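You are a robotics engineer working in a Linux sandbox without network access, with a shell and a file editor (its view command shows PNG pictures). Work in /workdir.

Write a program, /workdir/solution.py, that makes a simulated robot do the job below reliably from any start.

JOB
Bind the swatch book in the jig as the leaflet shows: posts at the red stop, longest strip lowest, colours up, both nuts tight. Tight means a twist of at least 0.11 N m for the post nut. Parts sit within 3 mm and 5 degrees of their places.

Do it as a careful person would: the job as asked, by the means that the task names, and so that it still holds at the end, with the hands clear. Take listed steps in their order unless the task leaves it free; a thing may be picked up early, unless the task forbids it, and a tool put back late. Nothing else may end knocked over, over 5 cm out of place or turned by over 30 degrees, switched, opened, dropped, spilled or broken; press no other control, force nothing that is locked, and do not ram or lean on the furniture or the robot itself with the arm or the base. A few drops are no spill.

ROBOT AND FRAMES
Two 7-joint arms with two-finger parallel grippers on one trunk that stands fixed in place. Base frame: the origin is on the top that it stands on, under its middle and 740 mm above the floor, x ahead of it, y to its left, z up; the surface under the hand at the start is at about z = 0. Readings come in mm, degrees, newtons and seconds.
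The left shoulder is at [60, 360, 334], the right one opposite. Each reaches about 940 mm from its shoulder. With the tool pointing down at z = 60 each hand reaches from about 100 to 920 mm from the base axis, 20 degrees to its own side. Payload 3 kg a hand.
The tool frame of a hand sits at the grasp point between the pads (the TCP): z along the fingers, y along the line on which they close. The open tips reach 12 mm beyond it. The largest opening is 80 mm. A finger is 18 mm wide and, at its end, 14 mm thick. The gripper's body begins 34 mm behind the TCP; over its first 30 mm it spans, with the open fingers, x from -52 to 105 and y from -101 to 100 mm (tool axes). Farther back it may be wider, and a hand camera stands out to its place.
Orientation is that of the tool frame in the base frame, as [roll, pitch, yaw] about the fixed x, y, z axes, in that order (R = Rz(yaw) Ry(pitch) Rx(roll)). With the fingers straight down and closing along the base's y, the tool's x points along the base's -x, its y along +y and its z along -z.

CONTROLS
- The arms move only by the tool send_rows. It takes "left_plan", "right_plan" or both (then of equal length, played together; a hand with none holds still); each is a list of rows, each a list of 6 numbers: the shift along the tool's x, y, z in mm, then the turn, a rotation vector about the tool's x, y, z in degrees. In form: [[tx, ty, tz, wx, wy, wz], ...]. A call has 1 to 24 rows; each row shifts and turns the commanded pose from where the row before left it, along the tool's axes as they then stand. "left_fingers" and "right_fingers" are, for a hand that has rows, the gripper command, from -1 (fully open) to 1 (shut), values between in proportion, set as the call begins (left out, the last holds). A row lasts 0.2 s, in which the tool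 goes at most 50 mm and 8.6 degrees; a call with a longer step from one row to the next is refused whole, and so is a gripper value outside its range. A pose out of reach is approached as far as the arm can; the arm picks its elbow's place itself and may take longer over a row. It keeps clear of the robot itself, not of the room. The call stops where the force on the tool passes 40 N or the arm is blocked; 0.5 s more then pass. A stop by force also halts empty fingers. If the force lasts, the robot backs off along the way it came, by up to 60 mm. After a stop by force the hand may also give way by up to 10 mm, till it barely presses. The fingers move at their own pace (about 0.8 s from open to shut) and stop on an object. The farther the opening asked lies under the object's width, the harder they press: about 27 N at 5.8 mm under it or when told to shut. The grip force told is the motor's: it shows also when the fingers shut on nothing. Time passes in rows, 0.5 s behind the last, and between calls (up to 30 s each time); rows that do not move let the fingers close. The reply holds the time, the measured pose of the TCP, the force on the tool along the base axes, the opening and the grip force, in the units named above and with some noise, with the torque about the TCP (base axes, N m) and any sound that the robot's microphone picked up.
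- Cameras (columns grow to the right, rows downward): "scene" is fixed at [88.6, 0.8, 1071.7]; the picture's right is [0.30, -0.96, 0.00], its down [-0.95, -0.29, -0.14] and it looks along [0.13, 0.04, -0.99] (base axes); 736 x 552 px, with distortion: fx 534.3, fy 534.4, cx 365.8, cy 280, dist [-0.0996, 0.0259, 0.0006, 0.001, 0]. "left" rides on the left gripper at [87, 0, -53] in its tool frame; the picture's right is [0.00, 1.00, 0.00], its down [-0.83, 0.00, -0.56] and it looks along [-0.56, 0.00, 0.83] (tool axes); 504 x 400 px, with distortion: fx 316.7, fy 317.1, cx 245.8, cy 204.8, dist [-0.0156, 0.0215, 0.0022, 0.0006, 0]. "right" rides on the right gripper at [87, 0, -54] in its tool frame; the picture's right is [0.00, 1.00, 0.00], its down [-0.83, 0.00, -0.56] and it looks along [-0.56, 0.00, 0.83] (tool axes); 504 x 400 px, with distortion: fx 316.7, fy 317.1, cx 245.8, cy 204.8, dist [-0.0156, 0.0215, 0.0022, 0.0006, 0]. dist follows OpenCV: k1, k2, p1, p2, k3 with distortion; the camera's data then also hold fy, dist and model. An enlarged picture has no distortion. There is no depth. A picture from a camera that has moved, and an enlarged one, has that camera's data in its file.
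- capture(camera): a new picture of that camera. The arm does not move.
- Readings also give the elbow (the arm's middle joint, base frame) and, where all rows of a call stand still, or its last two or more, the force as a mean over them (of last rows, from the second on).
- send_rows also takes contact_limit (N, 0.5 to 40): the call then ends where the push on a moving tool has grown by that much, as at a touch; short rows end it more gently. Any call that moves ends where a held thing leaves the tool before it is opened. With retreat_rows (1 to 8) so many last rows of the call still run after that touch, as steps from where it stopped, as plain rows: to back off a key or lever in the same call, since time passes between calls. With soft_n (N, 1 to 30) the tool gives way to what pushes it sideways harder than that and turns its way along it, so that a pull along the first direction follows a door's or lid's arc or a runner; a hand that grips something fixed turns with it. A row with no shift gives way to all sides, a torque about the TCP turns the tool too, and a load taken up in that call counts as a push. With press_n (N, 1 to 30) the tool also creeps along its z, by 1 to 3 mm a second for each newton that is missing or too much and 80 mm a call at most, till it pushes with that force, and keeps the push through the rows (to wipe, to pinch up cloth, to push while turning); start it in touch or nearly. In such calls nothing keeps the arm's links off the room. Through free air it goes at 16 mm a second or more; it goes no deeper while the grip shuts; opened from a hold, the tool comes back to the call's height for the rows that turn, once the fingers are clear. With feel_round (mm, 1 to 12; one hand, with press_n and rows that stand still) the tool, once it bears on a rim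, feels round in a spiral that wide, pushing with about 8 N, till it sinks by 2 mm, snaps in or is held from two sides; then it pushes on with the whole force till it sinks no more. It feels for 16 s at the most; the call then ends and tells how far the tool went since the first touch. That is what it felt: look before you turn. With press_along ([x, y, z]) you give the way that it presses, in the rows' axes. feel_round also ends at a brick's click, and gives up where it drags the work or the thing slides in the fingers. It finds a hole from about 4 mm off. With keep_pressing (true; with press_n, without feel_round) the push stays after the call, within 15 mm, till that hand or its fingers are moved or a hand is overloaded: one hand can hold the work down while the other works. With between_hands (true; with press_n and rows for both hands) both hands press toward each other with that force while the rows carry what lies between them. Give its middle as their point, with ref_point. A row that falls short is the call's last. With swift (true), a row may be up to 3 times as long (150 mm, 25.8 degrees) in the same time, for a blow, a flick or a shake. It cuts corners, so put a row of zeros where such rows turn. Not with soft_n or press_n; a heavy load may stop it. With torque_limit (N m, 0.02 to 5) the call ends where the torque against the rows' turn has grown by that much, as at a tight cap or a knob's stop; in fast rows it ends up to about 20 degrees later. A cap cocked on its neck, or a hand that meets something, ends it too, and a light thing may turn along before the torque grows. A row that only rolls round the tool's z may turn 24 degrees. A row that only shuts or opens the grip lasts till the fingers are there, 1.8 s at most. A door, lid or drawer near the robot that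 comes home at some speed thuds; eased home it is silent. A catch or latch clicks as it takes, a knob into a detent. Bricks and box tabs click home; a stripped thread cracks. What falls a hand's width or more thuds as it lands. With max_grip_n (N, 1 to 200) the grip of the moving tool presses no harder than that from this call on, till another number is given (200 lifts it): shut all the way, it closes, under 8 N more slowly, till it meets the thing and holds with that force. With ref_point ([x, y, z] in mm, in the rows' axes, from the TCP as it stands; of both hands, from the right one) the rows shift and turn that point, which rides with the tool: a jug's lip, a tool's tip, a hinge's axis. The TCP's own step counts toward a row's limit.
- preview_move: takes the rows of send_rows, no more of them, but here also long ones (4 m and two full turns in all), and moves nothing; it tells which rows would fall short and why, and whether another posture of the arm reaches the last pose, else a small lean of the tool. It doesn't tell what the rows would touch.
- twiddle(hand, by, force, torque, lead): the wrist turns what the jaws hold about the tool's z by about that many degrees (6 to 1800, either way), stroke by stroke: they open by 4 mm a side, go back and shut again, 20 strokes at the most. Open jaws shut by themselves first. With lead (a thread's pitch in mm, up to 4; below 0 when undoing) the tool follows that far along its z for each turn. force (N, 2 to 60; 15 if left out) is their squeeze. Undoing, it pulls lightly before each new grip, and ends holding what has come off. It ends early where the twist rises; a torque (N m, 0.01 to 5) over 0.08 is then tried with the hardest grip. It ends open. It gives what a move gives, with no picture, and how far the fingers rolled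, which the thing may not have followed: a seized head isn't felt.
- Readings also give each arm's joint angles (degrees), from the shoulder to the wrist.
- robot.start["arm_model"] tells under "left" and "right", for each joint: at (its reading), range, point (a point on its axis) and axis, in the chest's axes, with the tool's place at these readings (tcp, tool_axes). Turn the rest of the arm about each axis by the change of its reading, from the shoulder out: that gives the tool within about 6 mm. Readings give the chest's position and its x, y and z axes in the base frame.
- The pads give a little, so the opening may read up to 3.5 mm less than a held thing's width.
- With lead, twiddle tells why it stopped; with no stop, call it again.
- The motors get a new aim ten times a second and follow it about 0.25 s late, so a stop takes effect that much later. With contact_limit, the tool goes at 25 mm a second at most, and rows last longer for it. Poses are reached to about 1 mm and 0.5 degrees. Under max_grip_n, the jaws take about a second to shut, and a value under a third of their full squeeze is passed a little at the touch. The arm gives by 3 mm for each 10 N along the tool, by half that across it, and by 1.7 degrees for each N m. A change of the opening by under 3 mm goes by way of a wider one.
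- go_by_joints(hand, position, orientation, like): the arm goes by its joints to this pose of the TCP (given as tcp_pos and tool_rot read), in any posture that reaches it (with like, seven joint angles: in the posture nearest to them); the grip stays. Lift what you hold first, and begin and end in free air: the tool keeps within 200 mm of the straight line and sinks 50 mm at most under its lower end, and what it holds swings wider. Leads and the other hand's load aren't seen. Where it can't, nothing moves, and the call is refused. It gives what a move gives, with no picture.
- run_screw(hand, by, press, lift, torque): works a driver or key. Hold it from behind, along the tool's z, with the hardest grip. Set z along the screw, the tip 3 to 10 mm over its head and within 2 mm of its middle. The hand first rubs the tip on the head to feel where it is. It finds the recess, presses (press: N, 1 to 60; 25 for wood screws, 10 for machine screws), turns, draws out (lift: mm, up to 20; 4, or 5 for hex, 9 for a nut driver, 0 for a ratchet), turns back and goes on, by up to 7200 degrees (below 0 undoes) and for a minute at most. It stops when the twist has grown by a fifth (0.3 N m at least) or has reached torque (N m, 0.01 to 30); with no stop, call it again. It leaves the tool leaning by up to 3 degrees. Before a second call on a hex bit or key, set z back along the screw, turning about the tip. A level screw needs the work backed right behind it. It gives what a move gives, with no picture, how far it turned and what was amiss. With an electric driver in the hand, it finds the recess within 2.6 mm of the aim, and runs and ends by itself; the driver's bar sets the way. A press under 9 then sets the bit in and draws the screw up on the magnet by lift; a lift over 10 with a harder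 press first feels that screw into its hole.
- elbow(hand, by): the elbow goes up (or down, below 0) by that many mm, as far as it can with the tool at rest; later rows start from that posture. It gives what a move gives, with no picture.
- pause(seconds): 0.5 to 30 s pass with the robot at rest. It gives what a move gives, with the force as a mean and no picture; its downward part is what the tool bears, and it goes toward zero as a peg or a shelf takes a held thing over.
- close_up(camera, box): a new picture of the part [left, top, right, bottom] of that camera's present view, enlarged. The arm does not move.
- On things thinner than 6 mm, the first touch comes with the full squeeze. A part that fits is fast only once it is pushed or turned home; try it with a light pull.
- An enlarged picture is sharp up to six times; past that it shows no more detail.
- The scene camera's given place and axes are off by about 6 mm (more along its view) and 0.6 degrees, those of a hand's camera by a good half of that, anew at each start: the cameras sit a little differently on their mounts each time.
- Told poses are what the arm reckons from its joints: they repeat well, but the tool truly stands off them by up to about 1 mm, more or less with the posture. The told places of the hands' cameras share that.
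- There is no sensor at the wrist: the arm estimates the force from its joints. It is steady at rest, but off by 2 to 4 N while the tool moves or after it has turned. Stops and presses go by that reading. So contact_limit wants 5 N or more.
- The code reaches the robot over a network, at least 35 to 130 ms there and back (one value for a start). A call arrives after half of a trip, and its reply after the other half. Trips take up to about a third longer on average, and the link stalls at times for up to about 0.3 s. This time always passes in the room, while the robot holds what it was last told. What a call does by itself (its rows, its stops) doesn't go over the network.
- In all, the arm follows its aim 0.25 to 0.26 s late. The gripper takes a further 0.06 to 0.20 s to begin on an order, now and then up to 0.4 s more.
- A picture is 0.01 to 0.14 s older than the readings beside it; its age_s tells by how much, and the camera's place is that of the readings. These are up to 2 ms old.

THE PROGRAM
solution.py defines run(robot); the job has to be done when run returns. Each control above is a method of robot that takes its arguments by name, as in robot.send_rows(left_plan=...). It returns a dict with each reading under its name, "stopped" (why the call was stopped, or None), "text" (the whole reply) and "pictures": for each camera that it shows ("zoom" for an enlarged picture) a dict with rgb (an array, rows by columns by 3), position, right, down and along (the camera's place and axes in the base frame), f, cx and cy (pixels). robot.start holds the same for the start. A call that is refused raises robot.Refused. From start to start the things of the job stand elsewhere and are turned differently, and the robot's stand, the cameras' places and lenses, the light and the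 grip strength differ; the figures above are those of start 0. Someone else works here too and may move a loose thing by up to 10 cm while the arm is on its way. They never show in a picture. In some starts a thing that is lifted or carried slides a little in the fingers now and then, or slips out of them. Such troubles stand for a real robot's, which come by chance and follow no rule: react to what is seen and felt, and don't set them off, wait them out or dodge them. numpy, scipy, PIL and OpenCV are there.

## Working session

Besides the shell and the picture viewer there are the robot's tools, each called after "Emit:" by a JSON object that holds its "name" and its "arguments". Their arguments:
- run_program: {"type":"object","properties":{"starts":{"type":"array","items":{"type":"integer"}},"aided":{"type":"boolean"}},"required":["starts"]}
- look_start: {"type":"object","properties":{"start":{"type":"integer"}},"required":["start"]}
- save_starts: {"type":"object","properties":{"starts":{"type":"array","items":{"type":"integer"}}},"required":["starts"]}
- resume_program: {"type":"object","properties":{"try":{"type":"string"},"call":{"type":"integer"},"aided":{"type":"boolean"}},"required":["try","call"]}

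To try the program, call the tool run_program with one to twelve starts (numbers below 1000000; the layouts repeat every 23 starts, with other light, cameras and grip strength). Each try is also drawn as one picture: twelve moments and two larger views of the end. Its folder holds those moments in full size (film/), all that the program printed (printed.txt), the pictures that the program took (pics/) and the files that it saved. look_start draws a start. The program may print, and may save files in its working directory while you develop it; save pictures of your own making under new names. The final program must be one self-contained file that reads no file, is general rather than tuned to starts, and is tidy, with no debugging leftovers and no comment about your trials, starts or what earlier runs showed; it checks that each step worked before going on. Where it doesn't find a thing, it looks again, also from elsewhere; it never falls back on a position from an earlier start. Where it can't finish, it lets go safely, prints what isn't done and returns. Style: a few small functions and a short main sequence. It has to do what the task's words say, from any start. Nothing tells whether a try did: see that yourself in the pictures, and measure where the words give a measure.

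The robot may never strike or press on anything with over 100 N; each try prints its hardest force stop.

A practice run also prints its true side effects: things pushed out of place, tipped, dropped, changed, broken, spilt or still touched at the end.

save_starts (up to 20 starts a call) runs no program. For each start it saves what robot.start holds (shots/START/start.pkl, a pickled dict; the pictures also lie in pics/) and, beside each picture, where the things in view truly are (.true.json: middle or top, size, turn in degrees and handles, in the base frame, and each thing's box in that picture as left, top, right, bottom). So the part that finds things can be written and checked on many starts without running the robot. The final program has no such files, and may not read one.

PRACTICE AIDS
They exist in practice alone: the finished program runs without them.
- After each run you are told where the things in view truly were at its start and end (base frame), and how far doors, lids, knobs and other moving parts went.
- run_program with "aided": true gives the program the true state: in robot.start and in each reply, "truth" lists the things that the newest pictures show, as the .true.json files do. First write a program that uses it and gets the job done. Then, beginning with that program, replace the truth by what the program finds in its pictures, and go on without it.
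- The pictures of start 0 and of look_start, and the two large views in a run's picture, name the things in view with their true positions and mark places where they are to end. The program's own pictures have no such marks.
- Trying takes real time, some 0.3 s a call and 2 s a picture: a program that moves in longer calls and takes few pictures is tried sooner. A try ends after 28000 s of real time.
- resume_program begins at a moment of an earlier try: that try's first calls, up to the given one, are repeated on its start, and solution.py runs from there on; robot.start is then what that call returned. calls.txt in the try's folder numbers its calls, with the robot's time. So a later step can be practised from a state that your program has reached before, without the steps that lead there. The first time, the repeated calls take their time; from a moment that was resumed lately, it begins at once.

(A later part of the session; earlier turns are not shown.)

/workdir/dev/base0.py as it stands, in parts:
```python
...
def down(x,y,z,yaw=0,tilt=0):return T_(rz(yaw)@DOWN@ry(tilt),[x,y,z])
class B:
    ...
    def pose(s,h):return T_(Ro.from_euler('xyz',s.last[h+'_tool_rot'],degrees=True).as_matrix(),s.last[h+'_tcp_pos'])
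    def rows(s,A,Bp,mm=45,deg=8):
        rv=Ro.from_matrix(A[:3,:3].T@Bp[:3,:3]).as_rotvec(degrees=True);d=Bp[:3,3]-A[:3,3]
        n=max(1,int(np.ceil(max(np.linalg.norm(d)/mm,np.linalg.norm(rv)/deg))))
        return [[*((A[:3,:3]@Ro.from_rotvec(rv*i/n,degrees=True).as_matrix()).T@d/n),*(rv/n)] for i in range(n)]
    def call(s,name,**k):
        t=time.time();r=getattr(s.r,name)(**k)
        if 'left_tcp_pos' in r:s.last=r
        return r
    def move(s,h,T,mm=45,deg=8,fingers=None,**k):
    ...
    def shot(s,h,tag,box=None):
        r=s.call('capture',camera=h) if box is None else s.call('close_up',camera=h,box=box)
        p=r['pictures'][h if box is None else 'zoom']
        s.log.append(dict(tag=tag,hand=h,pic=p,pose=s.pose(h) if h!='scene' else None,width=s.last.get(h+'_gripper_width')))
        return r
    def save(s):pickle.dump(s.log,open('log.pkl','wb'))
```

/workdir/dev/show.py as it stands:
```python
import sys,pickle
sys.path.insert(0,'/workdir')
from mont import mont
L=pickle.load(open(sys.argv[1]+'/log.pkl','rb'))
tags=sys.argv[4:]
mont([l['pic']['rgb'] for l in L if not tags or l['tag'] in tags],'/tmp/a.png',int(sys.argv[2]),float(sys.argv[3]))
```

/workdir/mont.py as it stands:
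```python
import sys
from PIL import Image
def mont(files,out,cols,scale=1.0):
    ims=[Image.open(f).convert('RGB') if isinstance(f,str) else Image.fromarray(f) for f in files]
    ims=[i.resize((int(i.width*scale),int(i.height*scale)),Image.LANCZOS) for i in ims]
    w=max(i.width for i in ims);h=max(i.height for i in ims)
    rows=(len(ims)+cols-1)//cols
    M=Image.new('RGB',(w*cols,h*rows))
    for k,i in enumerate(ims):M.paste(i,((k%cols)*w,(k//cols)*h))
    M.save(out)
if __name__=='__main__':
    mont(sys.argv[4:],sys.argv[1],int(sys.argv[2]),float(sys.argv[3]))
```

View /tmp/a.png

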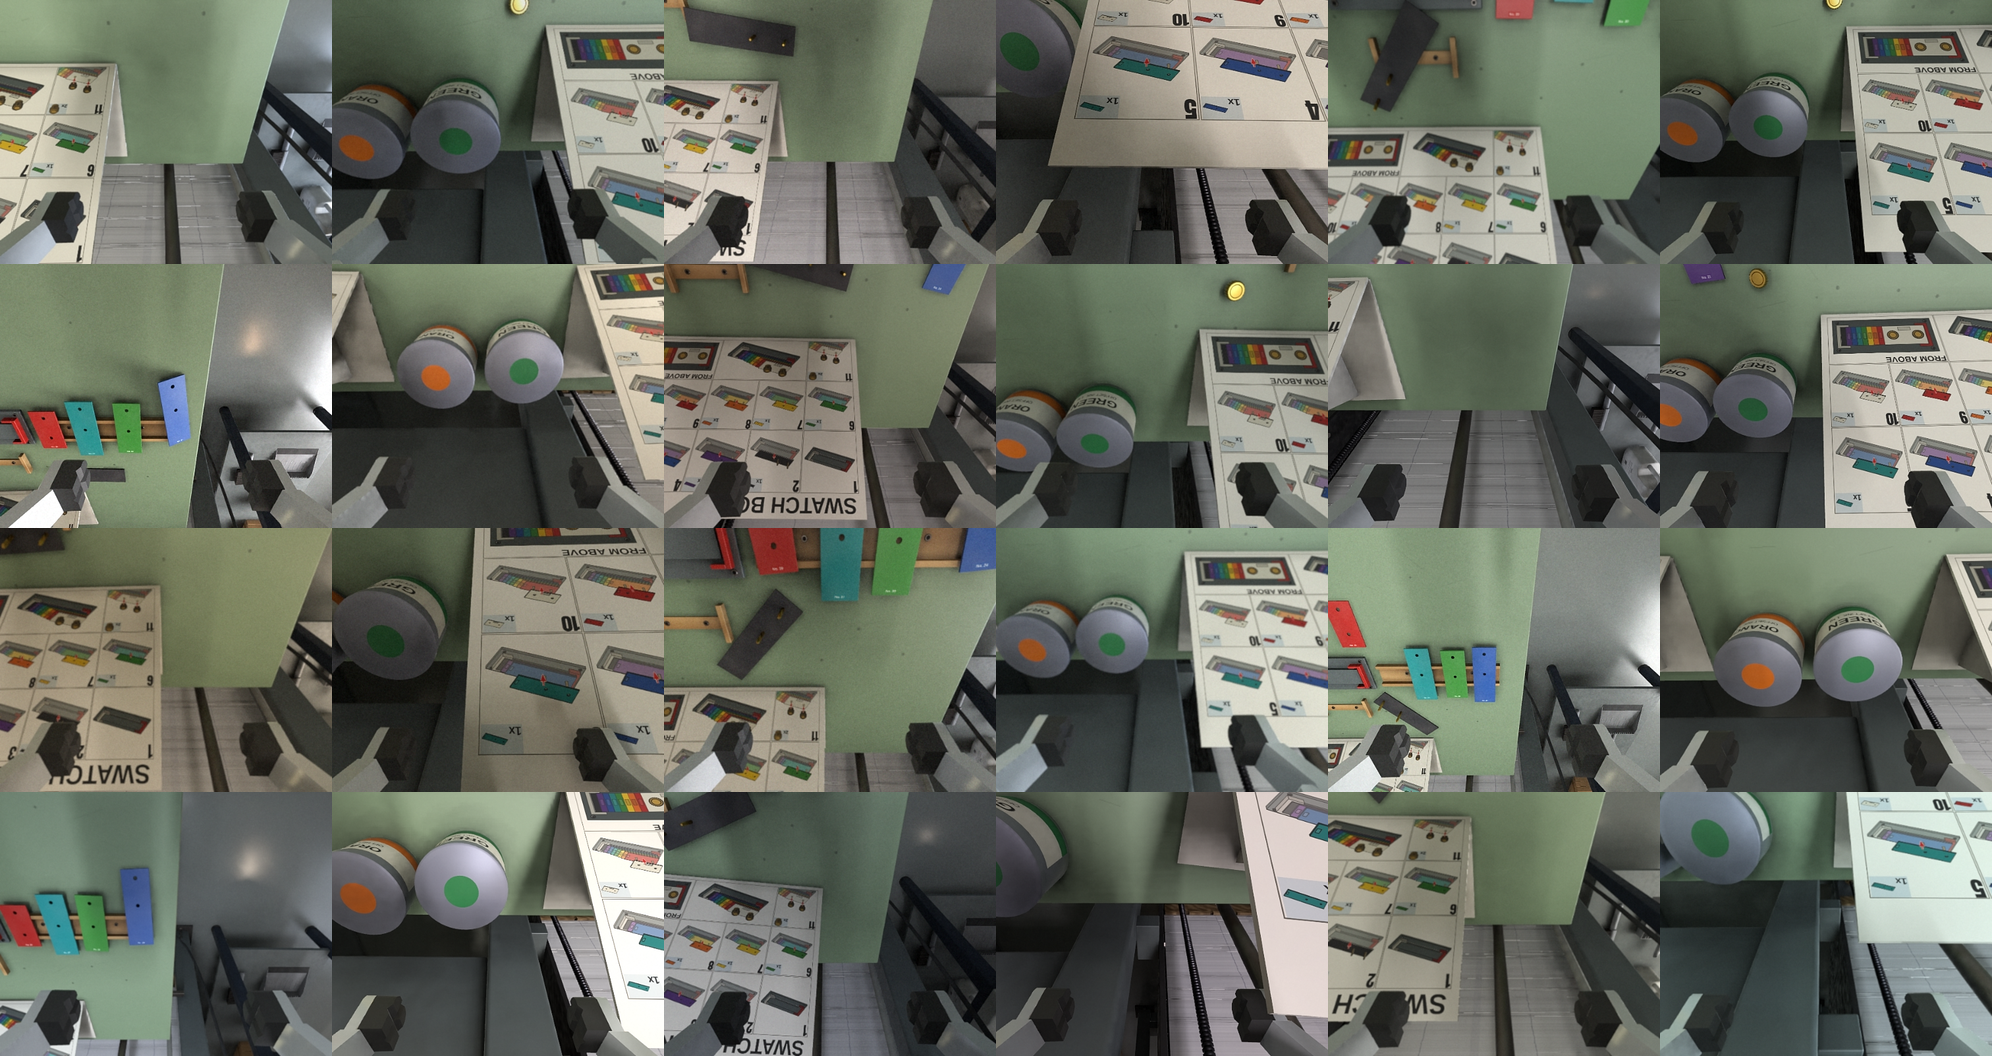

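```bash
cd /workdir; cat dev/base0.py > solution.py; cat >> solution.py <<'E'
def code(b,h,T):
    r=b.r.preview_move(**{h+'_plan':[[float(v) for v in x] for x in b.rows(b.pose(h),T,2000,200)]})
    t=r['text']
    seen.add(__import__('re').sub(r'[-\d.]+','#',t))
    if 'short' not in t:return 'O'
    if 'another posture' in t:return 'p'
    if 'turned by' in t:return 'l'
    return '.'
seen=set()
def run(robot):
    b=B(robot)
    b.move('left',down(450,360,330,0,0))
    b.move('right',down(450,-500,350,0,0))
    t=time.time()
    for yaw in (-90,90,0):
        b.move('left',down(420,360,200,yaw/2,0)) if yaw==0 else b.move('left',down(420,360,200,0,0))
        b.move('left',down(420,360,200,yaw,0))
        print('left yaw',yaw,'y=240..520')
        for x in (150,180,200,220,240,270,300):
            print(x,''.join(code(b,'left',down(x,y,30,yaw)) for y in range(240,521,40)))
    b.move('left',down(300,700,330,0,0))
    b.move('right',down(450,-300,330,0,0))
    b.move('right',down(300,100,200,0,0))
    for yaw in (90,0,-90):
        b.move('right',down(300,100,200,yaw,0))
        print('right yaw',yaw,'y=320..480')
        for x in (220,270):
            print(x,''.join(code(b,'right',down(x,y,30,yaw)) for y in range(320,481,20)))
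    print(time.time()-t)
    for s in seen:print(s)
E
```

```text
(no output)
```

Emit:
{"name": "run_program", "arguments": {"starts": [0], "aided": true}}

```text
start 0: the program ran to its end; ended at 54 s after 236 calls; force stops 0; side effects: none; picture: runs/004_start0/film.png
truly, at the start (base frame, mm): back cover middle [192.0, 58.0, 24.0], turned -69.0 degrees; colour strip middle [309.0, -377.0, 13.0], turned 9.0 degrees; colour strip middle [243.0, 382.0, 13.0], turned -10.0 degrees; colour strip middle [270.0, 223.0, 14.0], turned 0.0 degrees; colour strip middle [270.0, 300.0, 14.0], turned 0.0 degrees; colour strip middle [270.0, -225.0, 14.0], turned 0.0 degrees; colour strip middle [270.0, -300.0, 14.0], turned 0.0 degrees; colour strip middle [271.0, 153.0, 14.0], turned -2.0 degrees; front cover middle [180.0, -129.0, 2.0], turned -28.0 degrees; post nut middle [372.0, -265.0, 12.0], turned 149.0 degrees; post nut middle [482.0, -248.0, 12.0], turned 140.0 degrees; green ink can middle [635.0, -330.0, 46.0], turned -87.0 degrees; orange ink can middle [645.0, -465.0, 46.0], turned -80.0 degrees; leaflet middle [603.0, 0.0, 133.0], turned -90.0 degrees; keeper bar middle [335.0, -510.0, 15.0], turned 0.0 degrees; thumb nut middle [400.0, -590.0, 13.0], turned -180.0 degrees
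truly, at the end (base frame, mm): back cover middle [192.0, 58.0, 24.0], turned -69.0 degrees; colour strip middle [309.0, -377.0, 13.0], turned 9.0 degrees; colour strip middle [243.0, 382.0, 13.0], turned -10.0 degrees; colour strip middle [270.0, 223.0, 14.0], turned 0.0 degrees; colour strip middle [270.0, 300.0, 14.0], turned 0.0 degrees; colour strip middle [270.0, -225.0, 14.0], turned 0.0 degrees; colour strip middle [270.0, -300.0, 14.0], turned 0.0 degrees; colour strip middle [271.0, 153.0, 14.0], turned -2.0 degrees; front cover middle [180.0, -129.0, 2.0], turned -28.0 degrees; post nut middle [372.0, -265.0, 12.0], turned 149.0 degrees; post nut middle [482.0, -248.0, 12.0], turned 140.0 degrees; leaflet middle [603.0, 0.0, 133.0], turned -90.0 degrees
41.8, 68.2] [0.5, -0.9, 0.5] 79.9 47.2
right yaw 0 y=320..480
220 l........
270 OlllOl...
move right [300. 100. 200.] err [-0.3  0.5  0.8] [ 0.3 -0.3 -0. ] None [142.4, 39.5, -83.2, 129.3, 49.0, 56.5, 119.0] [1.9, 0.1, -0.5] 79.9 52.3
right yaw -90 y=320..480
220 .........
270 pppppl...
127.29621696472168
left hand would fall short: row # (row #: the arm would meet the robot's body; short by # mm and # degrees; no clear posture reaches the last pose from here; it does with the tool turned by [#, #, #] degrees about the base axes)
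left hand would fall short: row # (row #: the arm would meet the robot's body; short by # mm and # degrees; no clear posture reaches the last pose from here)
left hand would fall short: row # (row #: joint # at its end (# is at the shoulder); short by # mm and # degrees; no clear posture reaches the last pose from here)
left hand would fall short: row # (row #: the arm would meet the robot's body; short by # mm and # degrees; another posture of the arm reaches the last pose)
right hand would fall short: row # (row #: the arm would meet the other arm; short by # mm and # degrees; no clear posture reaches the last pose from here)
every row is in reach
right hand would fall short: row # (row #: the arm is stretched; short by # mm and # degrees; no clear posture reaches the last pose from here; it does with the tool turned by [#, #, #] degrees about the base axes)
left hand would fall short: row # (row #: joint # at its end (# is at the shoulder); short by # mm and # degrees; another posture of the arm reaches the last pose)
right hand would fall short: row # (row #: the arm is stretched; short by # mm and # degrees; no clear posture reaches the last pose from here)
right hand would fall short: row # (row #: the arm would meet the robot's body; short by # mm and # degrees; another posture of the arm reaches the last pose)
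left hand would fall short: row # (row #: joint # at its end (# is at the shoulder); short by # mm and # degrees; no clear posture reaches the last pose from here; it does with the tool turned by [#, #, #] degrees about the base axes)
right hand would fall short: row # (row #: the arm would meet the robot's body; short by # mm and # degrees; no clear posture reaches the last pose from here; it does with the tool turned by [#, #, #] degrees about the base axes)
right hand would fall short: row # (row #: the arm would meet the robot's body; short by # mm and # degrees; no clear posture reaches the last pose from here)
```

```bash
cd /workdir; cat runs/004_start0/printed.txt | cut -c1-250
```

```text
move left [450. 360. 330.] err [-0.5  0.2 -0.2] [-0.1  0.   0. ] None [0.7, -27.7, -0.7, 146.9, -0.3, 60.8, 0.2] [2.5, 0.1, -2.0] 79.9 1.4
move right [ 450. -500.  350.] err [ 0.8 -0.6  0.4] [ 0. -0.  0.] None [-7.5, -24.4, -11.2, 140.6, -5.2, 63.5, -15.5] [-0.1, -0.5, 0.4] 79.9 3.9
move left [420. 360. 200.] err [-0.2  0.  -0.3] [ 0.  -0.1  0. ] None [0.7, -19.7, -0.7, 161.8, -0.4, 38.0, 0.3] [1.5, -0.6, 0.2] 79.9 5.1
move left [420. 360. 200.] err [ 0.6 -0.1 -0.2] [ 0.3  0.2 -0.3] None [15.0, -20.4, -16.7, 161.8, -9.0, 37.9, -83.9] [1.8, 1.4, 1.5] 79.9 8.1
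left yaw -90 y=240..520
150 l.....pp
180 p....lpp
200 pl...lpp
220 pl...lpp
240 pllllppO
270 OOOOOOOO
300 OOOOOOOO
move left [420. 360. 200.] err [0.2 0.6 0. ] [0.1 0.1 0.3] None [0.3, -19.7, -0.4, 161.9, -0.4, 37.8, 0.6] [1.8, 0.0, -0.1] 79.9 15.9
move left [420. 360. 200.] err [ 0.3 -0.5 -0.4] [0.3 0.2 0. ] None [-13.9, -20.1, 15.5, 161.5, 8.1, 38.6, 84.3] [-0.5, -1.9, -1.1] 79.9 18.9
left yaw 90 y=240..520
150 l.....ll
180 l....lpp
200 pl...lpp
220 pl..llpp
240 pllllppO
270 OOOOOOOO
300 OOOOOOOO
move left [420. 360. 200.] err [ 0.4 -0.6 -0.2] [ 0.1  0.2 -0.1] None [0.5, -19.7, -0.5, 161.9, -0.4, 37.7, 0.3] [0.9, 2.1, -2.1] 79.9 26.7
move left [420. 360. 200.] err [ 0.1  0.5 -0.1] [ 0.1  0.2 -0.1] None [0.4, -19.8, -0.6, 162.0, -0.5, 37.6, 0.1] [1.1, 2.1, -1.8] 79.9 27.5
left yaw 0 y=240..520
150 l.....ll
180 l....lpp
200 pl...lpp
220 pll.llpp
240 pllllppO
270 OOOlOOOO
300 OOOOOOOO
move left [300. 700. 330.] err [-0.5 -0.2 -0.9] [-0.4 -0.1  0.2] None [-21.3, -26.4, -31.2, 142.1, -14.9, 62.0, -42.5] [2.0, -1.5, -0.5] 79.9 34.6
move right [ 450. -300.  330.] err [-1.   0.  -0.8] [ 0. -0.  0.] None [2.9, -27.1, 5.5, 146.3, 2.9, 60.6, 6.4] [0.1, -0.9, 0.9] 79.9 36.9
move right [300. 100. 200.] err [-0.6 -0.9  0.4] [-0.1  0.   0. ] None [21.1, 7.6, 41.3, 132.6, -7.7, 42.0, 67.9] [0.1, -1.0, 1.4] 79.9 39.7
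move right [300. 100. 200.] err [0.9 0.2 0.5] [ 0.1 -0.1  0.4] None [13.2, 9.2, 49.3, 132.2, -10.4, 42.4, -20.7] [-0.8, -1.2, 1.3] 79.9 42.6
right yaw 90 y=320..480
220 .........
270 OOOOOl...
move right [300. 100. 200.] err [-0.2  0.4  0.5] [ 0.   0.  -0.5] None [23.3, 7.6, 39.3, 132.5, -7.2, 41.8, 68.2] [0.5, -0.9, 0.5] 79.9 47.2
right yaw 0 y=320..480
220 l........
270 OlllOl...
move right [300. 100. 200.] err [-0.3  0.5  0.8] [ 0.3 -0.3 -0. ] None [142.4, 39.5, -83.2, 129.3, 49.0, 56.5, 119.0] [1.9, 0.1, -0.5] 79.9 52.3
right yaw -90 y=320..480
220 .........
270 pppppl...
127.29621696472168
left hand would fall short: row # (row #: the arm would meet the robot's body; short by # mm and # degrees; no clear posture reaches the last pose from here; it does with the tool turned by [#, #, #] degrees about the base axes)
left hand would fall short: row # (row #: the arm would meet the robot's body; short by # mm and # degrees; no clear posture reaches the last pose from here)
left hand would fall short: row # (row #: joint # at its end (# is at the shoulder); short by # mm and # degrees; no clear posture reaches the last pose from here)
left hand would fall short: row # (row #: the arm would meet the robot's body; short by # mm and # degrees; another posture of the arm reaches the last pose)
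right hand would fall short: row # (row #: the arm would meet the other arm; short by # mm and # degrees; no clear posture reaches the last pose from here)
every row is in reach
right hand would fall short: row # (row #: the arm is stretched; short by # mm and # degrees; no clear posture reaches the last pose from here; it does with the tool turned by [#, #, #] degrees about the base axes)
left hand would fall short: row # (row #: joint # at its end (# is at the shoulder); short by # mm and # degrees; another posture of the arm reaches the last pose)
right hand would fall short: row # (row #: the arm is stretched; short by # mm and # degrees; no clear posture reaches the last pose from here)
right hand would fall short: row # (row #: the arm would meet the robot's body; short by # mm and # degrees; another posture of the arm reaches the last pose)
left hand would fall short: row # (row #: joint # at its end (# is at the shoulder); short by # mm and # degrees; no clear posture reaches the last pose from here; it does with the tool turned by [#, #, #] degrees about the base axes)
right hand would fall short: row # (row #: the arm would meet the robot's body; short by # mm and # degrees; no clear posture reaches the last pose from here; it does with the tool turned by [#, #, #] degrees about the base axes)
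right hand would fall short: row # (row #: the arm would meet the robot's body; short by # mm and # degrees; no clear posture reaches the last pose from here)
```

```bash
cd /workdir; cat dev/base0.py > solution.py; cat >> solution.py <<'E'
def run(robot):
    b=B(robot)
    b.move('right',down(450,-500,350,0,0))
    b.move('left',down(420,300,330,0,0))
    b.move('left',down(430,310,60,0,0))
    for i in range(3):
        r=b.call('pause',seconds=0.5);print('pause',r['left_tcp_pos'],r['left_tool_rot'],r['left_ft_force'])
    for d in ([.2,0,0],[.2,0,0],[.2,0,0],[-.3,0,0],[-.3,0,0],[0,.3,0],[0,.3,0],[0,-.6,0],[0,0,-.3],[0,0,-.3],[0,0,.6],[0,0,-5],[0,0,5],[5,0,0],[-5,0,0],[0,5,0],[0,-5,0],[0,0,-40],[0,0,40],[0,0,0]):
        r=b.call('send_rows',left_plan=[d+[0,0,0]]);print(d,r['left_tcp_pos'],r['left_tool_rot'],r['left_ft_force'])
    b.shot('left','f');b.shot('left','fl',[0,270,160,400]);b.shot('left','fr',[344,270,504,400])
    b.shot('left','fl6',[50,280,150,380]);b.shot('left','fr6',[340,280,440,380])
    b.move('left',down(400,280,150,0,0))
    b.move('left',down(270,-225,150,0,0))
    for yaw in (0,-70,-140,-210,-280+30):
        b.move('left',down(270,-225,80,yaw,0));b.call('pause',seconds=0.5);b.shot('left','y',[0,0,504,400])
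    b.move('left',down(270,-225,90,-180,0))
    for yaw,tilt,x,y in ((-180,25,230,-225),(-90,25,270,-265),(0,25,310,-225)):
        b.move('left',down(x,y,110,yaw,tilt));b.call('pause',seconds=0.5);b.shot('left','y',[0,0,504,400])
    b.move('left',down(372,-265,60,0,0));b.call('pause',seconds=0.5);b.shot('left','n');b.shot('left','nz',[170,140,330,270])
    b.move('left',down(332,-265,45,0,0));b.call('pause',seconds=0.5);b.shot('left','nz',[170,230,330,360])
    b.move('left',down(330,-200,130,0,0))
    for yaw,tilt,x,y,z in ((0,25,330,0,130),(0,0,265,0,100),(-90,0,270,40,80),(-90,0,270,-70,50),(-180,0,265,0,100),(-180,0,265,70,70),(-180,0,265,-70,50),(-180,0,195,58,100),(-180,0,195,110,70),(-90,0,185,80,80),(-90,25,195,10,140)):
        b.move('left',down(x,y,z,yaw,tilt));b.call('pause',seconds=0.5);b.shot('left','j',[0,0,504,400])
    b.save()
E
```

```text
(no output)
```

Emit:
{"name": "run_program", "arguments": {"starts": [0], "aided": true}}

```text
start 0: the program ran to its end; ended at 96 s after 99 calls; force stops 0; side effects: none; picture: runs/005_start0/film.png
truly, at the start (base frame, mm): back cover middle [192.0, 58.0, 24.0], turned -69.0 degrees; colour strip middle [309.0, -377.0, 13.0], turned 9.0 degrees; colour strip middle [243.0, 382.0, 13.0], turned -10.0 degrees; colour strip middle [270.0, 223.0, 14.0], turned 0.0 degrees; colour strip middle [270.0, 300.0, 14.0], turned 0.0 degrees; colour strip middle [270.0, -225.0, 14.0], turned 0.0 degrees; colour strip middle [270.0, -300.0, 14.0], turned 0.0 degrees; colour strip middle [271.0, 153.0, 14.0], turned -2.0 degrees; front cover middle [180.0, -129.0, 2.0], turned -28.0 degrees; post nut middle [372.0, -265.0, 12.0], turned 149.0 degrees; post nut middle [482.0, -248.0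, 12.0], turned 140.0 degrees; green ink can middle [635.0, -330.0, 46.0], turned -87.0 degrees; orange ink can middle [645.0, -465.0, 46.0], turned -80.0 degrees; leaflet middle [603.0, 0.0, 133.0], turned -90.0 degrees; keeper bar middle [335.0, -510.0, 15.0], turned 0.0 degrees; thumb nut middle [400.0, -590.0, 13.0], turned -180.0 degrees
truly, at the end (base frame, mm): back cover middle [192.0, 58.0, 24.0], turned -69.0 degrees; colour strip middle [309.0, -377.0, 13.0], turned 9.0 degrees; colour strip middle [243.0, 382.0, 13.0], turned -10.0 degrees; colour strip middle [270.0, 223.0, 14.0], turned 0.0 degrees; colour strip middle [270.0, 300.0, 14.0], turned 0.0 degrees; colour strip middle [270.0, -225.0, 14.0], turned 0.0 degrees; colour strip middle [270.0, -300.0, 14.0], turned 0.0 degrees; colour strip middle [271.0, 153.0, 14.0], turned -2.0 degrees; front cover middle [180.0, -129.0, 2.0], turned -28.0 degrees; post nut middle [372.0, -265.0, 12.0], turned 149.0 degrees; post nut middle [482.0, -248.0, 12.0], turned 140.0 degrees; thumb nut middle [400.0, -590.0, 13.0], turned -180.0 degrees; keeper bar middle [335.0, -510.0, 15.0], turned 0.0 degrees; orange ink can middle [645.0, -465.0, 46.0], turned -80.0 degrees; thumb nut middle [400.0, -658.0, 13.0], turned -180.0 degrees; green ink can middle [635.0, -330.0, 46.0], turned -87.0 degrees
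53.7, 51.7, -77.5] [3.9, 3.0, 1.8] 79.9 47.2
move left [ 230. -225.  110.] err [11.   0.3 -4.2] [ 0.24  6.7  -0.08] None [30.8, 41.6, 49.1, 112.1, -65.7, 53.5, -61.2] [2.6, 3.7, -0.6] 79.9 48.6
move left [ 270. -265.  110.] err [-29.   40.3  -4.3] [ 32.98   5.52 -82.89] None [31.0, 41.7, 49.0, 111.9, -65.4, 53.9, -60.4] [1.8, 3.5, -0.4] 79.9 50.6
move left [ 310. -225.  110.] err [-69.    0.3  -4.4] [  65.78    0.42 -166.13] None [31.1, 41.7, 49.0, 111.8, -65.2, 54.0, -60.1] [2.1, 3.3, -0.5] 79.9 52.5
move left [ 372. -265.   60.] err [ 0.3 -0.6 -0.1] [ 0.  -0.   0.1] None [40.8, 51.5, 27.6, 88.4, -29.4, 47.5, 79.8] [0.1, 1.0, 0.8] 79.9 58.9
move left [ 332. -265.   45.] err [-0.3  0.7  0.5] [-0.   0.2 -0.1] None [43.1, 50.2, 26.9, 93.3, -30.4, 43.8, 84.0] [0.8, -0.8, -0.8] 79.9 60.9
move left [ 330. -200.  130.] err [-0.7 -0.3 -1.4] [-0.2  0.2 -0.1] None [33.9, 32.7, 32.1, 110.7, -24.9, 43.3, 80.4] [2.8, -0.8, -0.8] 79.9 63.3
move left [330.   0. 130.] err [-0.5 -0.2  1.7] [-0.15 -0.    0.54] None [-2.7, 18.2, 49.7, 135.4, 5.8, 50.0, 43.7] [0.2, -0.7, -0.3] 79.9 64.8
move left [265.   0. 100.] err [0.4 0.6 1.6] [ 0.1 -0.2  0.1] None [13.8, 8.6, 43.2, 153.1, -15.9, 21.6, 71.7] [2.1, -0.6, -0.3] 79.9 67.4
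move left [270.  40.  80.] err [-0.6  0.4 -0.7] [ 0.1  0.2 -0.4] None [-4.9, 13.5, 53.4, 156.9, -36.8, 18.1, -7.3] [0.9, 2.8, 0.4] 79.9 71.5
move left [270. -70.  50.] err [0.1 0.2 0.3] [-0.  -0.  -0.1] None [16.4, 30.6, 41.0, 137.0, -47.5, 26.9, 7.4] [1.3, 4.5, 0.7] 79.9 74.0
move left [265.   0. 100.] err [-0.1 -0.4  0.3] [ 0.1 -0.2 -0.4] None [-19.6, 26.9, 71.2, 149.6, -53.2, 32.5, -82.6] [0.7, 3.2, 0.7] 79.9 78.1
move left [265.  70.  70.] err [-0.8  1.   0.7] [-0.2 -0.2  0.3] None [-25.4, 22.6, 66.3, 158.3, -61.0, 24.1, -81.9] [2.4, 2.8, 2.1] 79.9 80.3
move left [265. -70.  50.] err [ 0.1 -0.4 -0.7] [-0.   0.1 -0.1] None [2.7, 40.4, 54.5, 135.3, -62.9, 36.3, -72.9] [2.0, 4.4, 1.3] 79.9 82.8
move left [195.  58. 100.] err [0.5 0.5 0.5] [ 0.4 -0.2 -0.1] None [-39.8, 22.0, 91.2, 164.4, -56.2, 26.7, -75.6] [1.5, 3.1, -0.1] 79.9 85.4
move left [195. 110.  70.] err [-0.3 -3.2  2.2] [-0.1  0.2 -0. ] None [-42.7, 5.0, 93.9, 173.3, -34.0, 8.8, -95.2] [2.3, 0.9, 2.2] 79.9 88.2
move left [185.  80.  80.] err [-0.2 -0.3  0.1] [ 0.2 -0.1  0.3] None [-50.6, 3.4, 110.9, 171.5, -19.1, 10.2, -10.5] [2.5, 3.7, 1.7] 79.9 92.4
move left [195.  10. 140.] err [ 0.2 -0.1  0.2] [-0.07  0.3  -0.27] None [-48.3, -6.8, 120.7, 144.2, -2.1, 55.9, -17.3] [4.1, 4.1, 0.5] 79.9 95.0
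```

```bash
cd /workdir; cat runs/005_start0/printed.txt | cut -c1-200 | head -36; python3 dev/show.py runs/005_start0 4 1 fl fr fl6 fr6 n nz
```

```text
move right [ 450. -500.  350.] err [0.7 0.1 0.6] [ 0. -0.  0.] None [-7.5, -24.5, -11.2, 140.7, -5.2, 63.5, -15.4] [1.0, 0.4, -0.9] 79.9 2.6
move left [420. 300. 330.] err [-0.3  0.1 -0.8] [-0.1  0.1 -0. ] None [5.0, -32.8, 4.2, 150.8, 2.6, 61.8, 7.2] [1.1, 1.1, -0.7] 79.9 3.8
move left [430. 310.  60.] err [-0.5  0.4  0.5] [ 0.  -0.2 -0.1] None [3.3, 9.9, 3.5, 159.8, -3.3, 10.5, 9.9] [-0.1, -0.7, 0.8] 79.9 5.6
pause [429.4, 310.3, 60.1] [180.0, -0.1, 180.0] [-0.7, -0.4, 0.3]
pause [429.4, 310.3, 60.1] [180.0, -0.1, 180.0] [-0.7, -0.2, 0.1]
pause [429.4, 310.3, 60.1] [180.0, -0.1, 180.0] [-0.7, -0.3, 0.2]
[0.2, 0, 0] [429.4, 310.3, 60.1] [180.0, -0.1, 180.0] [-0.6, -0.3, 0.3]
[0.2, 0, 0] [429.4, 310.3, 60.1] [180.0, -0.1, 180.0] [-0.5, -0.3, 0.4]
[0.2, 0, 0] [429.4, 310.3, 60.1] [180.0, -0.1, 180.0] [-0.6, -0.3, 0.3]
[-0.3, 0, 0] [429.5, 310.3, 60.1] [180.0, -0.1, 180.0] [-0.6, -0.2, 0.6]
[-0.3, 0, 0] [429.4, 310.3, 60.1] [180.0, -0.1, 180.0] [-0.6, -0.4, 0.5]
[0, 0.3, 0] [429.4, 310.3, 60.1] [180.0, -0.1, 180.0] [-0.4, -0.4, 0.5]
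[0, 0.3, 0] [430.0, 311.1, 60.4] [180.0, -0.1, 180.0] [0.5, -0.3, -0.2]
[0, -0.6, 0] [430.0, 311.1, 60.5] [180.0, -0.1, 180.0] [0.1, -0.2, -0.4]
[0, 0, -0.3] [430.0, 311.1, 60.4] [180.0, -0.1, 180.0] [0.3, -0.2, -0.4]
[0, 0, -0.3] [430.1, 310.9, 61.4] [-180.0, 0.0, -180.0] [-0.3, -0.4, -1.3]
[0, 0, 0.6] [430.1, 311.1, 60.1] [-180.0, -0.1, -180.0] [0.1, -0.2, -0.1]
[0, 0, -5] [429.8, 311.0, 65.6] [-180.0, -0.1, -180.0] [0.2, 0.3, -2.5]
[0, 0, 5] [429.9, 310.7, 60.7] [-180.0, -0.1, 179.9] [-0.3, 0.1, -0.1]
[5, 0, 0] [425.2, 310.6, 60.3] [-180.0, 0.0, 179.9] [1.0, -0.3, 0.1]
[-5, 0, 0] [429.8, 311.1, 60.6] [-180.0, -0.1, -180.0] [0.0, -1.3, -0.5]
[0, 5, 0] [429.6, 315.1, 60.5] [-180.0, -0.1, -180.0] [-0.1, -1.4, -0.4]
[0, -5, 0] [429.4, 310.5, 60.4] [-180.0, -0.1, -180.0] [0.2, -0.1, -1.0]
[0, 0, -40] [429.5, 310.1, 100.7] [-180.0, 0.0, -180.0] [-0.3, 1.7, -1.0]
[0, 0, 40] [429.8, 309.9, 60.3] [-180.0, -0.1, -180.0] [0.4, 0.0, 0.2]
[0, 0, 0] [429.6, 310.4, 60.6] [-180.0, -0.1, -180.0] [0.8, -0.3, 0.1]
move left [400. 280. 150.] err [-0.4  0.1 -0.6] [ 0.1 -0.   0. ] None [6.0, -12.6, 8.2, 165.3, 3.8, 27.2, 10.6] [1.4, 1.3, -1.7] 79.9 26.0
move left [ 270. -225.  150.] err [-0.4 -0.2  0.6] [ 0.3 -0.1 -0. ] None [42.6, 29.5, 29.5, 110.4, -20.0, 45.5, 83.2] [0.6, 3.3, -1.1] 79.9 29.0
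move left [ 270. -225.   80.] err [ 0.3 -0.8  0.4] [-0.3 -0.  -0.2] None [45.6, 37.0, 25.3, 110.0, -24.5, 38.1, 85.8] [1.0, 0.1, 0.4] 79.9 30.0
move left [ 270. -225.   80.] err [0.2 0.  0. ] [-0.   0.2 -0. ] None [34.3, 41.6, 37.7, 109.1, -37.2, 42.1, 23.7] [1.2, 1.6, 0.8] 79.9 33.5
move left [ 270. -225.   80.] err [ 0.   0.3 -0.1] [ 0.  -0.3 -0.4] None [25.4, 47.9, 48.5, 107.8, -49.0, 47.9, -40.3] [0.1, 3.9, 2.3] 79.9 37.1
move left [ 270. -225.   80.] err [ 0.   0.  -0.4] [ 0.1 -0.1 -0. ] None [18.8, 54.9, 57.1, 106.8, -58.5, 53.6, -105.6] [3.1, 2.2, 0.8] 79.9 40.7
move left [ 270. -225.   80.] err [-0.5  0.1  0.8] [-0.   0.2 -0.5] None [16.7, 58.1, 60.5, 106.3, -62.0, 56.9, -144.7] [1.5, 3.0, 0.5] 79.9 43.7
move left [ 270. -225.   90.] err [ 0.1 -0.2 -0.1] [0.1 0.1 0.3] None [20.6, 51.1, 54.7, 107.4, -53.7, 51.7, -77.5] [3.9, 3.0, 1.8] 79.9 47.2
move left [ 230. -225.  110.] err [11.   0.3 -4.2] [ 0.24  6.7  -0.08] None [30.8, 41.6, 49.1, 112.1, -65.7, 53.5, -61.2] [2.6, 3.7, -0.6] 79.9 48.6
move left [ 270. -265.  110.] err [-29.   40.3  -4.3] [ 32.98   5.52 -82.89] None [31.0, 41.7, 49.0, 111.9, -65.4, 53.9, -60.4] [1.8, 3.5, -0.4] 79.9 50.6
```

View /tmp/a.png

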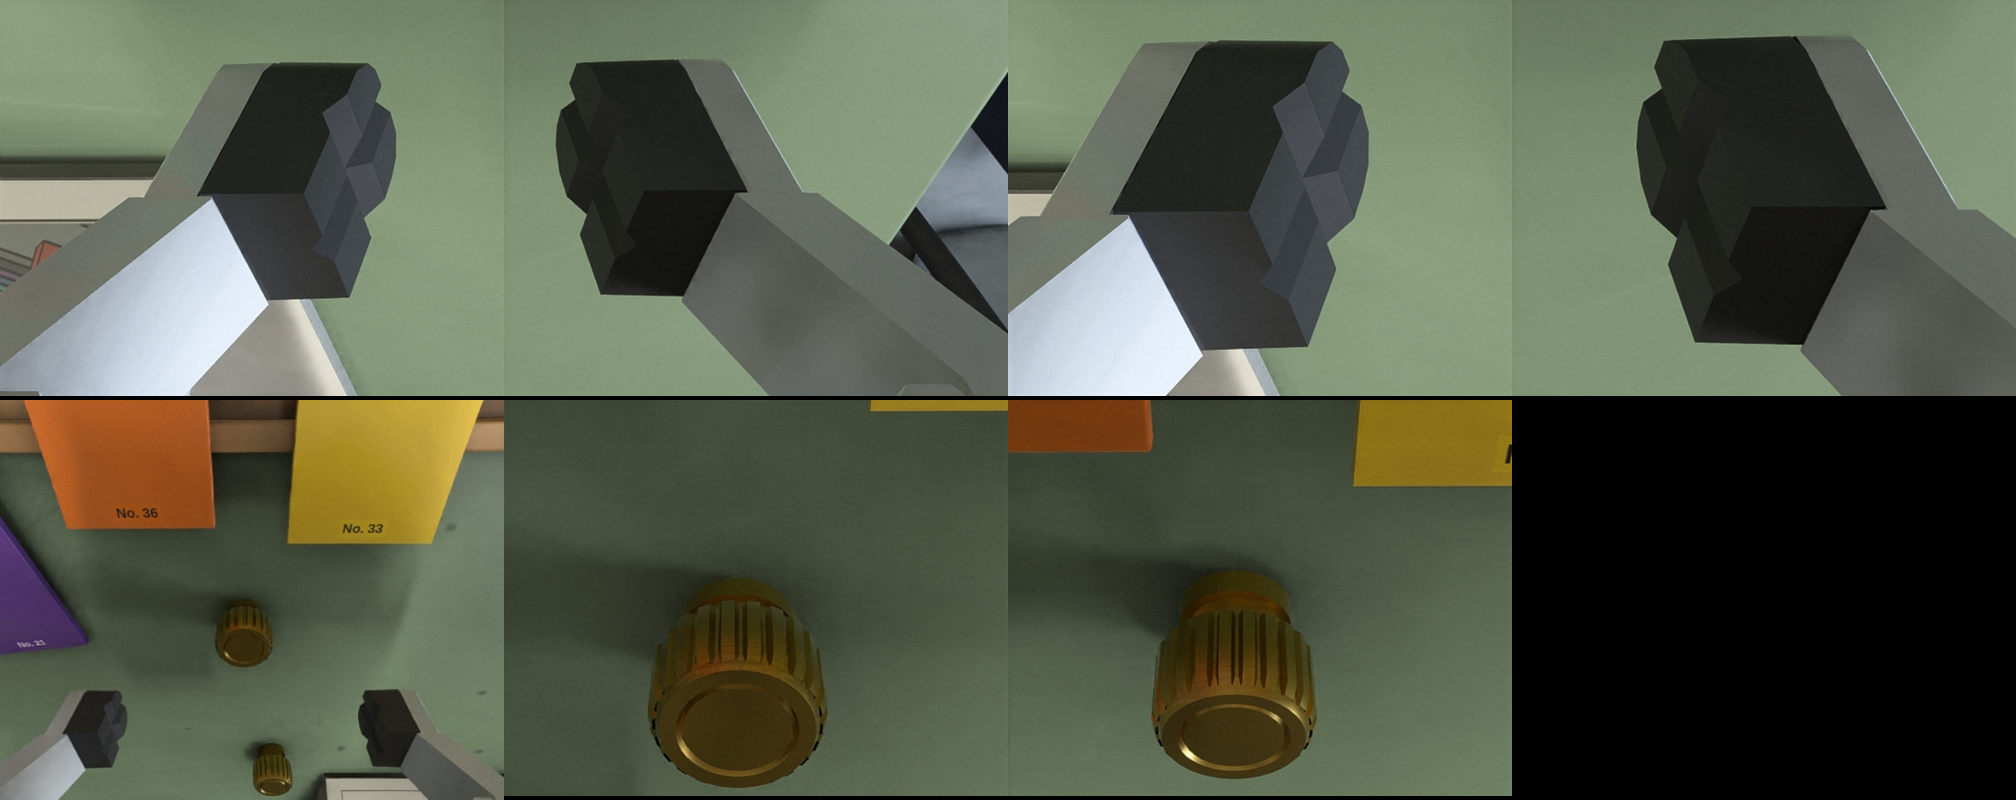

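```bash
cd /workdir; python3 - <<'E'
import pickle,numpy as np
from scipy.spatial.transform import Rotation as Ro
np.set_printoptions(precision=2,suppress=True,linewidth=200)
L=pickle.load(open('runs/005_start0/log.pkl','rb'))
for i,l in enumerate(L):
    p=l['pic'];C=np.eye(4);C[:3,:3]=np.c_[p['right'],p['down'],p['along']];C[:3,3]=p['position']
    M=np.linalg.inv(l['pose'])@C
    print(i,l['tag'],M[:3,3],Ro.from_matrix(M[:3,:3]).as_euler('xyz',degrees=True),p['f'],p['cx'],p['cy'],p['rgb'].shape)
E
python3 dev/show.py runs/005_start0 4 1 j
```

```text
0 f [ 87.09  -0.2  -54.25] [-34.29  -0.08  90.05] 316.7 245.8 204.8 (400, 504, 3)
1 fl [ 87.09  -0.2  -54.25] [-34.29  -0.08  90.05] 964.1 757.4 -197.2 (396, 504, 3)
2 fr [ 87.09  -0.2  -54.25] [-34.29  -0.08  90.05] 963.5 -289.3 -196.4 (396, 504, 3)
3 fl6 [ 87.09  -0.2  -54.25] [-34.28  -0.08  90.05] 1254.7 830.9 -297.2 (396, 504, 3)
4 fr6 [ 87.09  -0.2  -54.25] [-34.29  -0.08  90.05] 1254.7 -319.5 -296.8 (396, 504, 3)
5 y [ 86.7   -0.34 -54.4 ] [-34.27  -0.04  90.02] 312.6 246.2 203.3 (396, 504, 3)
6 y [ 86.36  -0.65 -54.8 ] [-34.29  -0.03  90.  ] 312.6 246.2 203.3 (396, 504, 3)
7 y [ 85.98  -0.06 -54.75] [-34.26   0.11  90.01] 312.6 246.2 203.3 (396, 504, 3)
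8 y [ 86.16   0.47 -54.55] [-34.16   0.02  89.95] 312.6 246.2 203.3 (396, 504, 3)
9 y [ 86.62   0.43 -54.46] [-34.09   0.04  90.01] 312.6 246.2 203.3 (396, 504, 3)
10 y [ 86.74   0.28 -54.43] [-34.18   0.05  89.99] 312.6 246.2 203.3 (396, 504, 3)
11 y [ 86.58   0.51 -54.59] [-34.18   0.05  90.01] 312.6 246.2 203.3 (396, 504, 3)
12 y [ 86.69   0.48 -54.87] [-34.18   0.09  90.01] 312.6 246.2 203.3 (396, 504, 3)
13 n [ 87.1   -0.45 -54.55] [-34.23  -0.06  89.97] 316.7 245.8 204.8 (400, 504, 3)
14 nz [ 87.1   -0.45 -54.55] [-34.23  -0.06  89.96] 963.5 239.1 197.4 (396, 504, 3)
15 nz [ 87.    -0.35 -54.75] [-34.24  -0.07  89.96] 964.7 239.2 -76.6 (396, 504, 3)
16 j [ 87.47  -0.43 -54.22] [-34.24  -0.06  90.01] 312.6 246.2 203.3 (396, 504, 3)
17 j [ 87.28  -0.31 -54.29] [-34.24  -0.11  90.01] 312.6 246.2 203.3 (396, 504, 3)
18 j [ 86.11  -0.45 -54.5 ] [-34.26   0.08  90.  ] 312.6 246.2 203.3 (396, 504, 3)
19 j [ 86.01  -0.65 -54.5 ] [-34.27   0.08  90.03] 312.6 246.2 203.3 (396, 504, 3)
20 j [ 86.09   0.6  -54.5 ] [-34.18   0.04  89.97] 312.6 246.2 203.3 (396, 504, 3)
21 j [ 86.19   0.57 -54.55] [-34.17   0.06  90.01] 312.6 246.2 203.3 (396, 504, 3)
22 j [ 86.     0.24 -54.7 ] [-34.18   0.1   90.01] 312.6 246.2 203.3 (396, 504, 3)
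23 j [ 86.3    0.44 -54.5 ] [-34.15   0.1   89.98] 312.6 246.2 203.3 (396, 504, 3)
24 j [ 86.31   0.81 -54.7 ] [-34.18   0.03  90.04] 312.6 246.2 203.3 (396, 504, 3)
25 j [ 86.1   -0.31 -54.35] [-34.34   0.02  90.03] 312.6 246.2 203.3 (396, 504, 3)
26 j [ 86.59  -0.39 -54.72] [-34.34   0.01  89.99] 312.6 246.2 203.3 (396, 504, 3)
```

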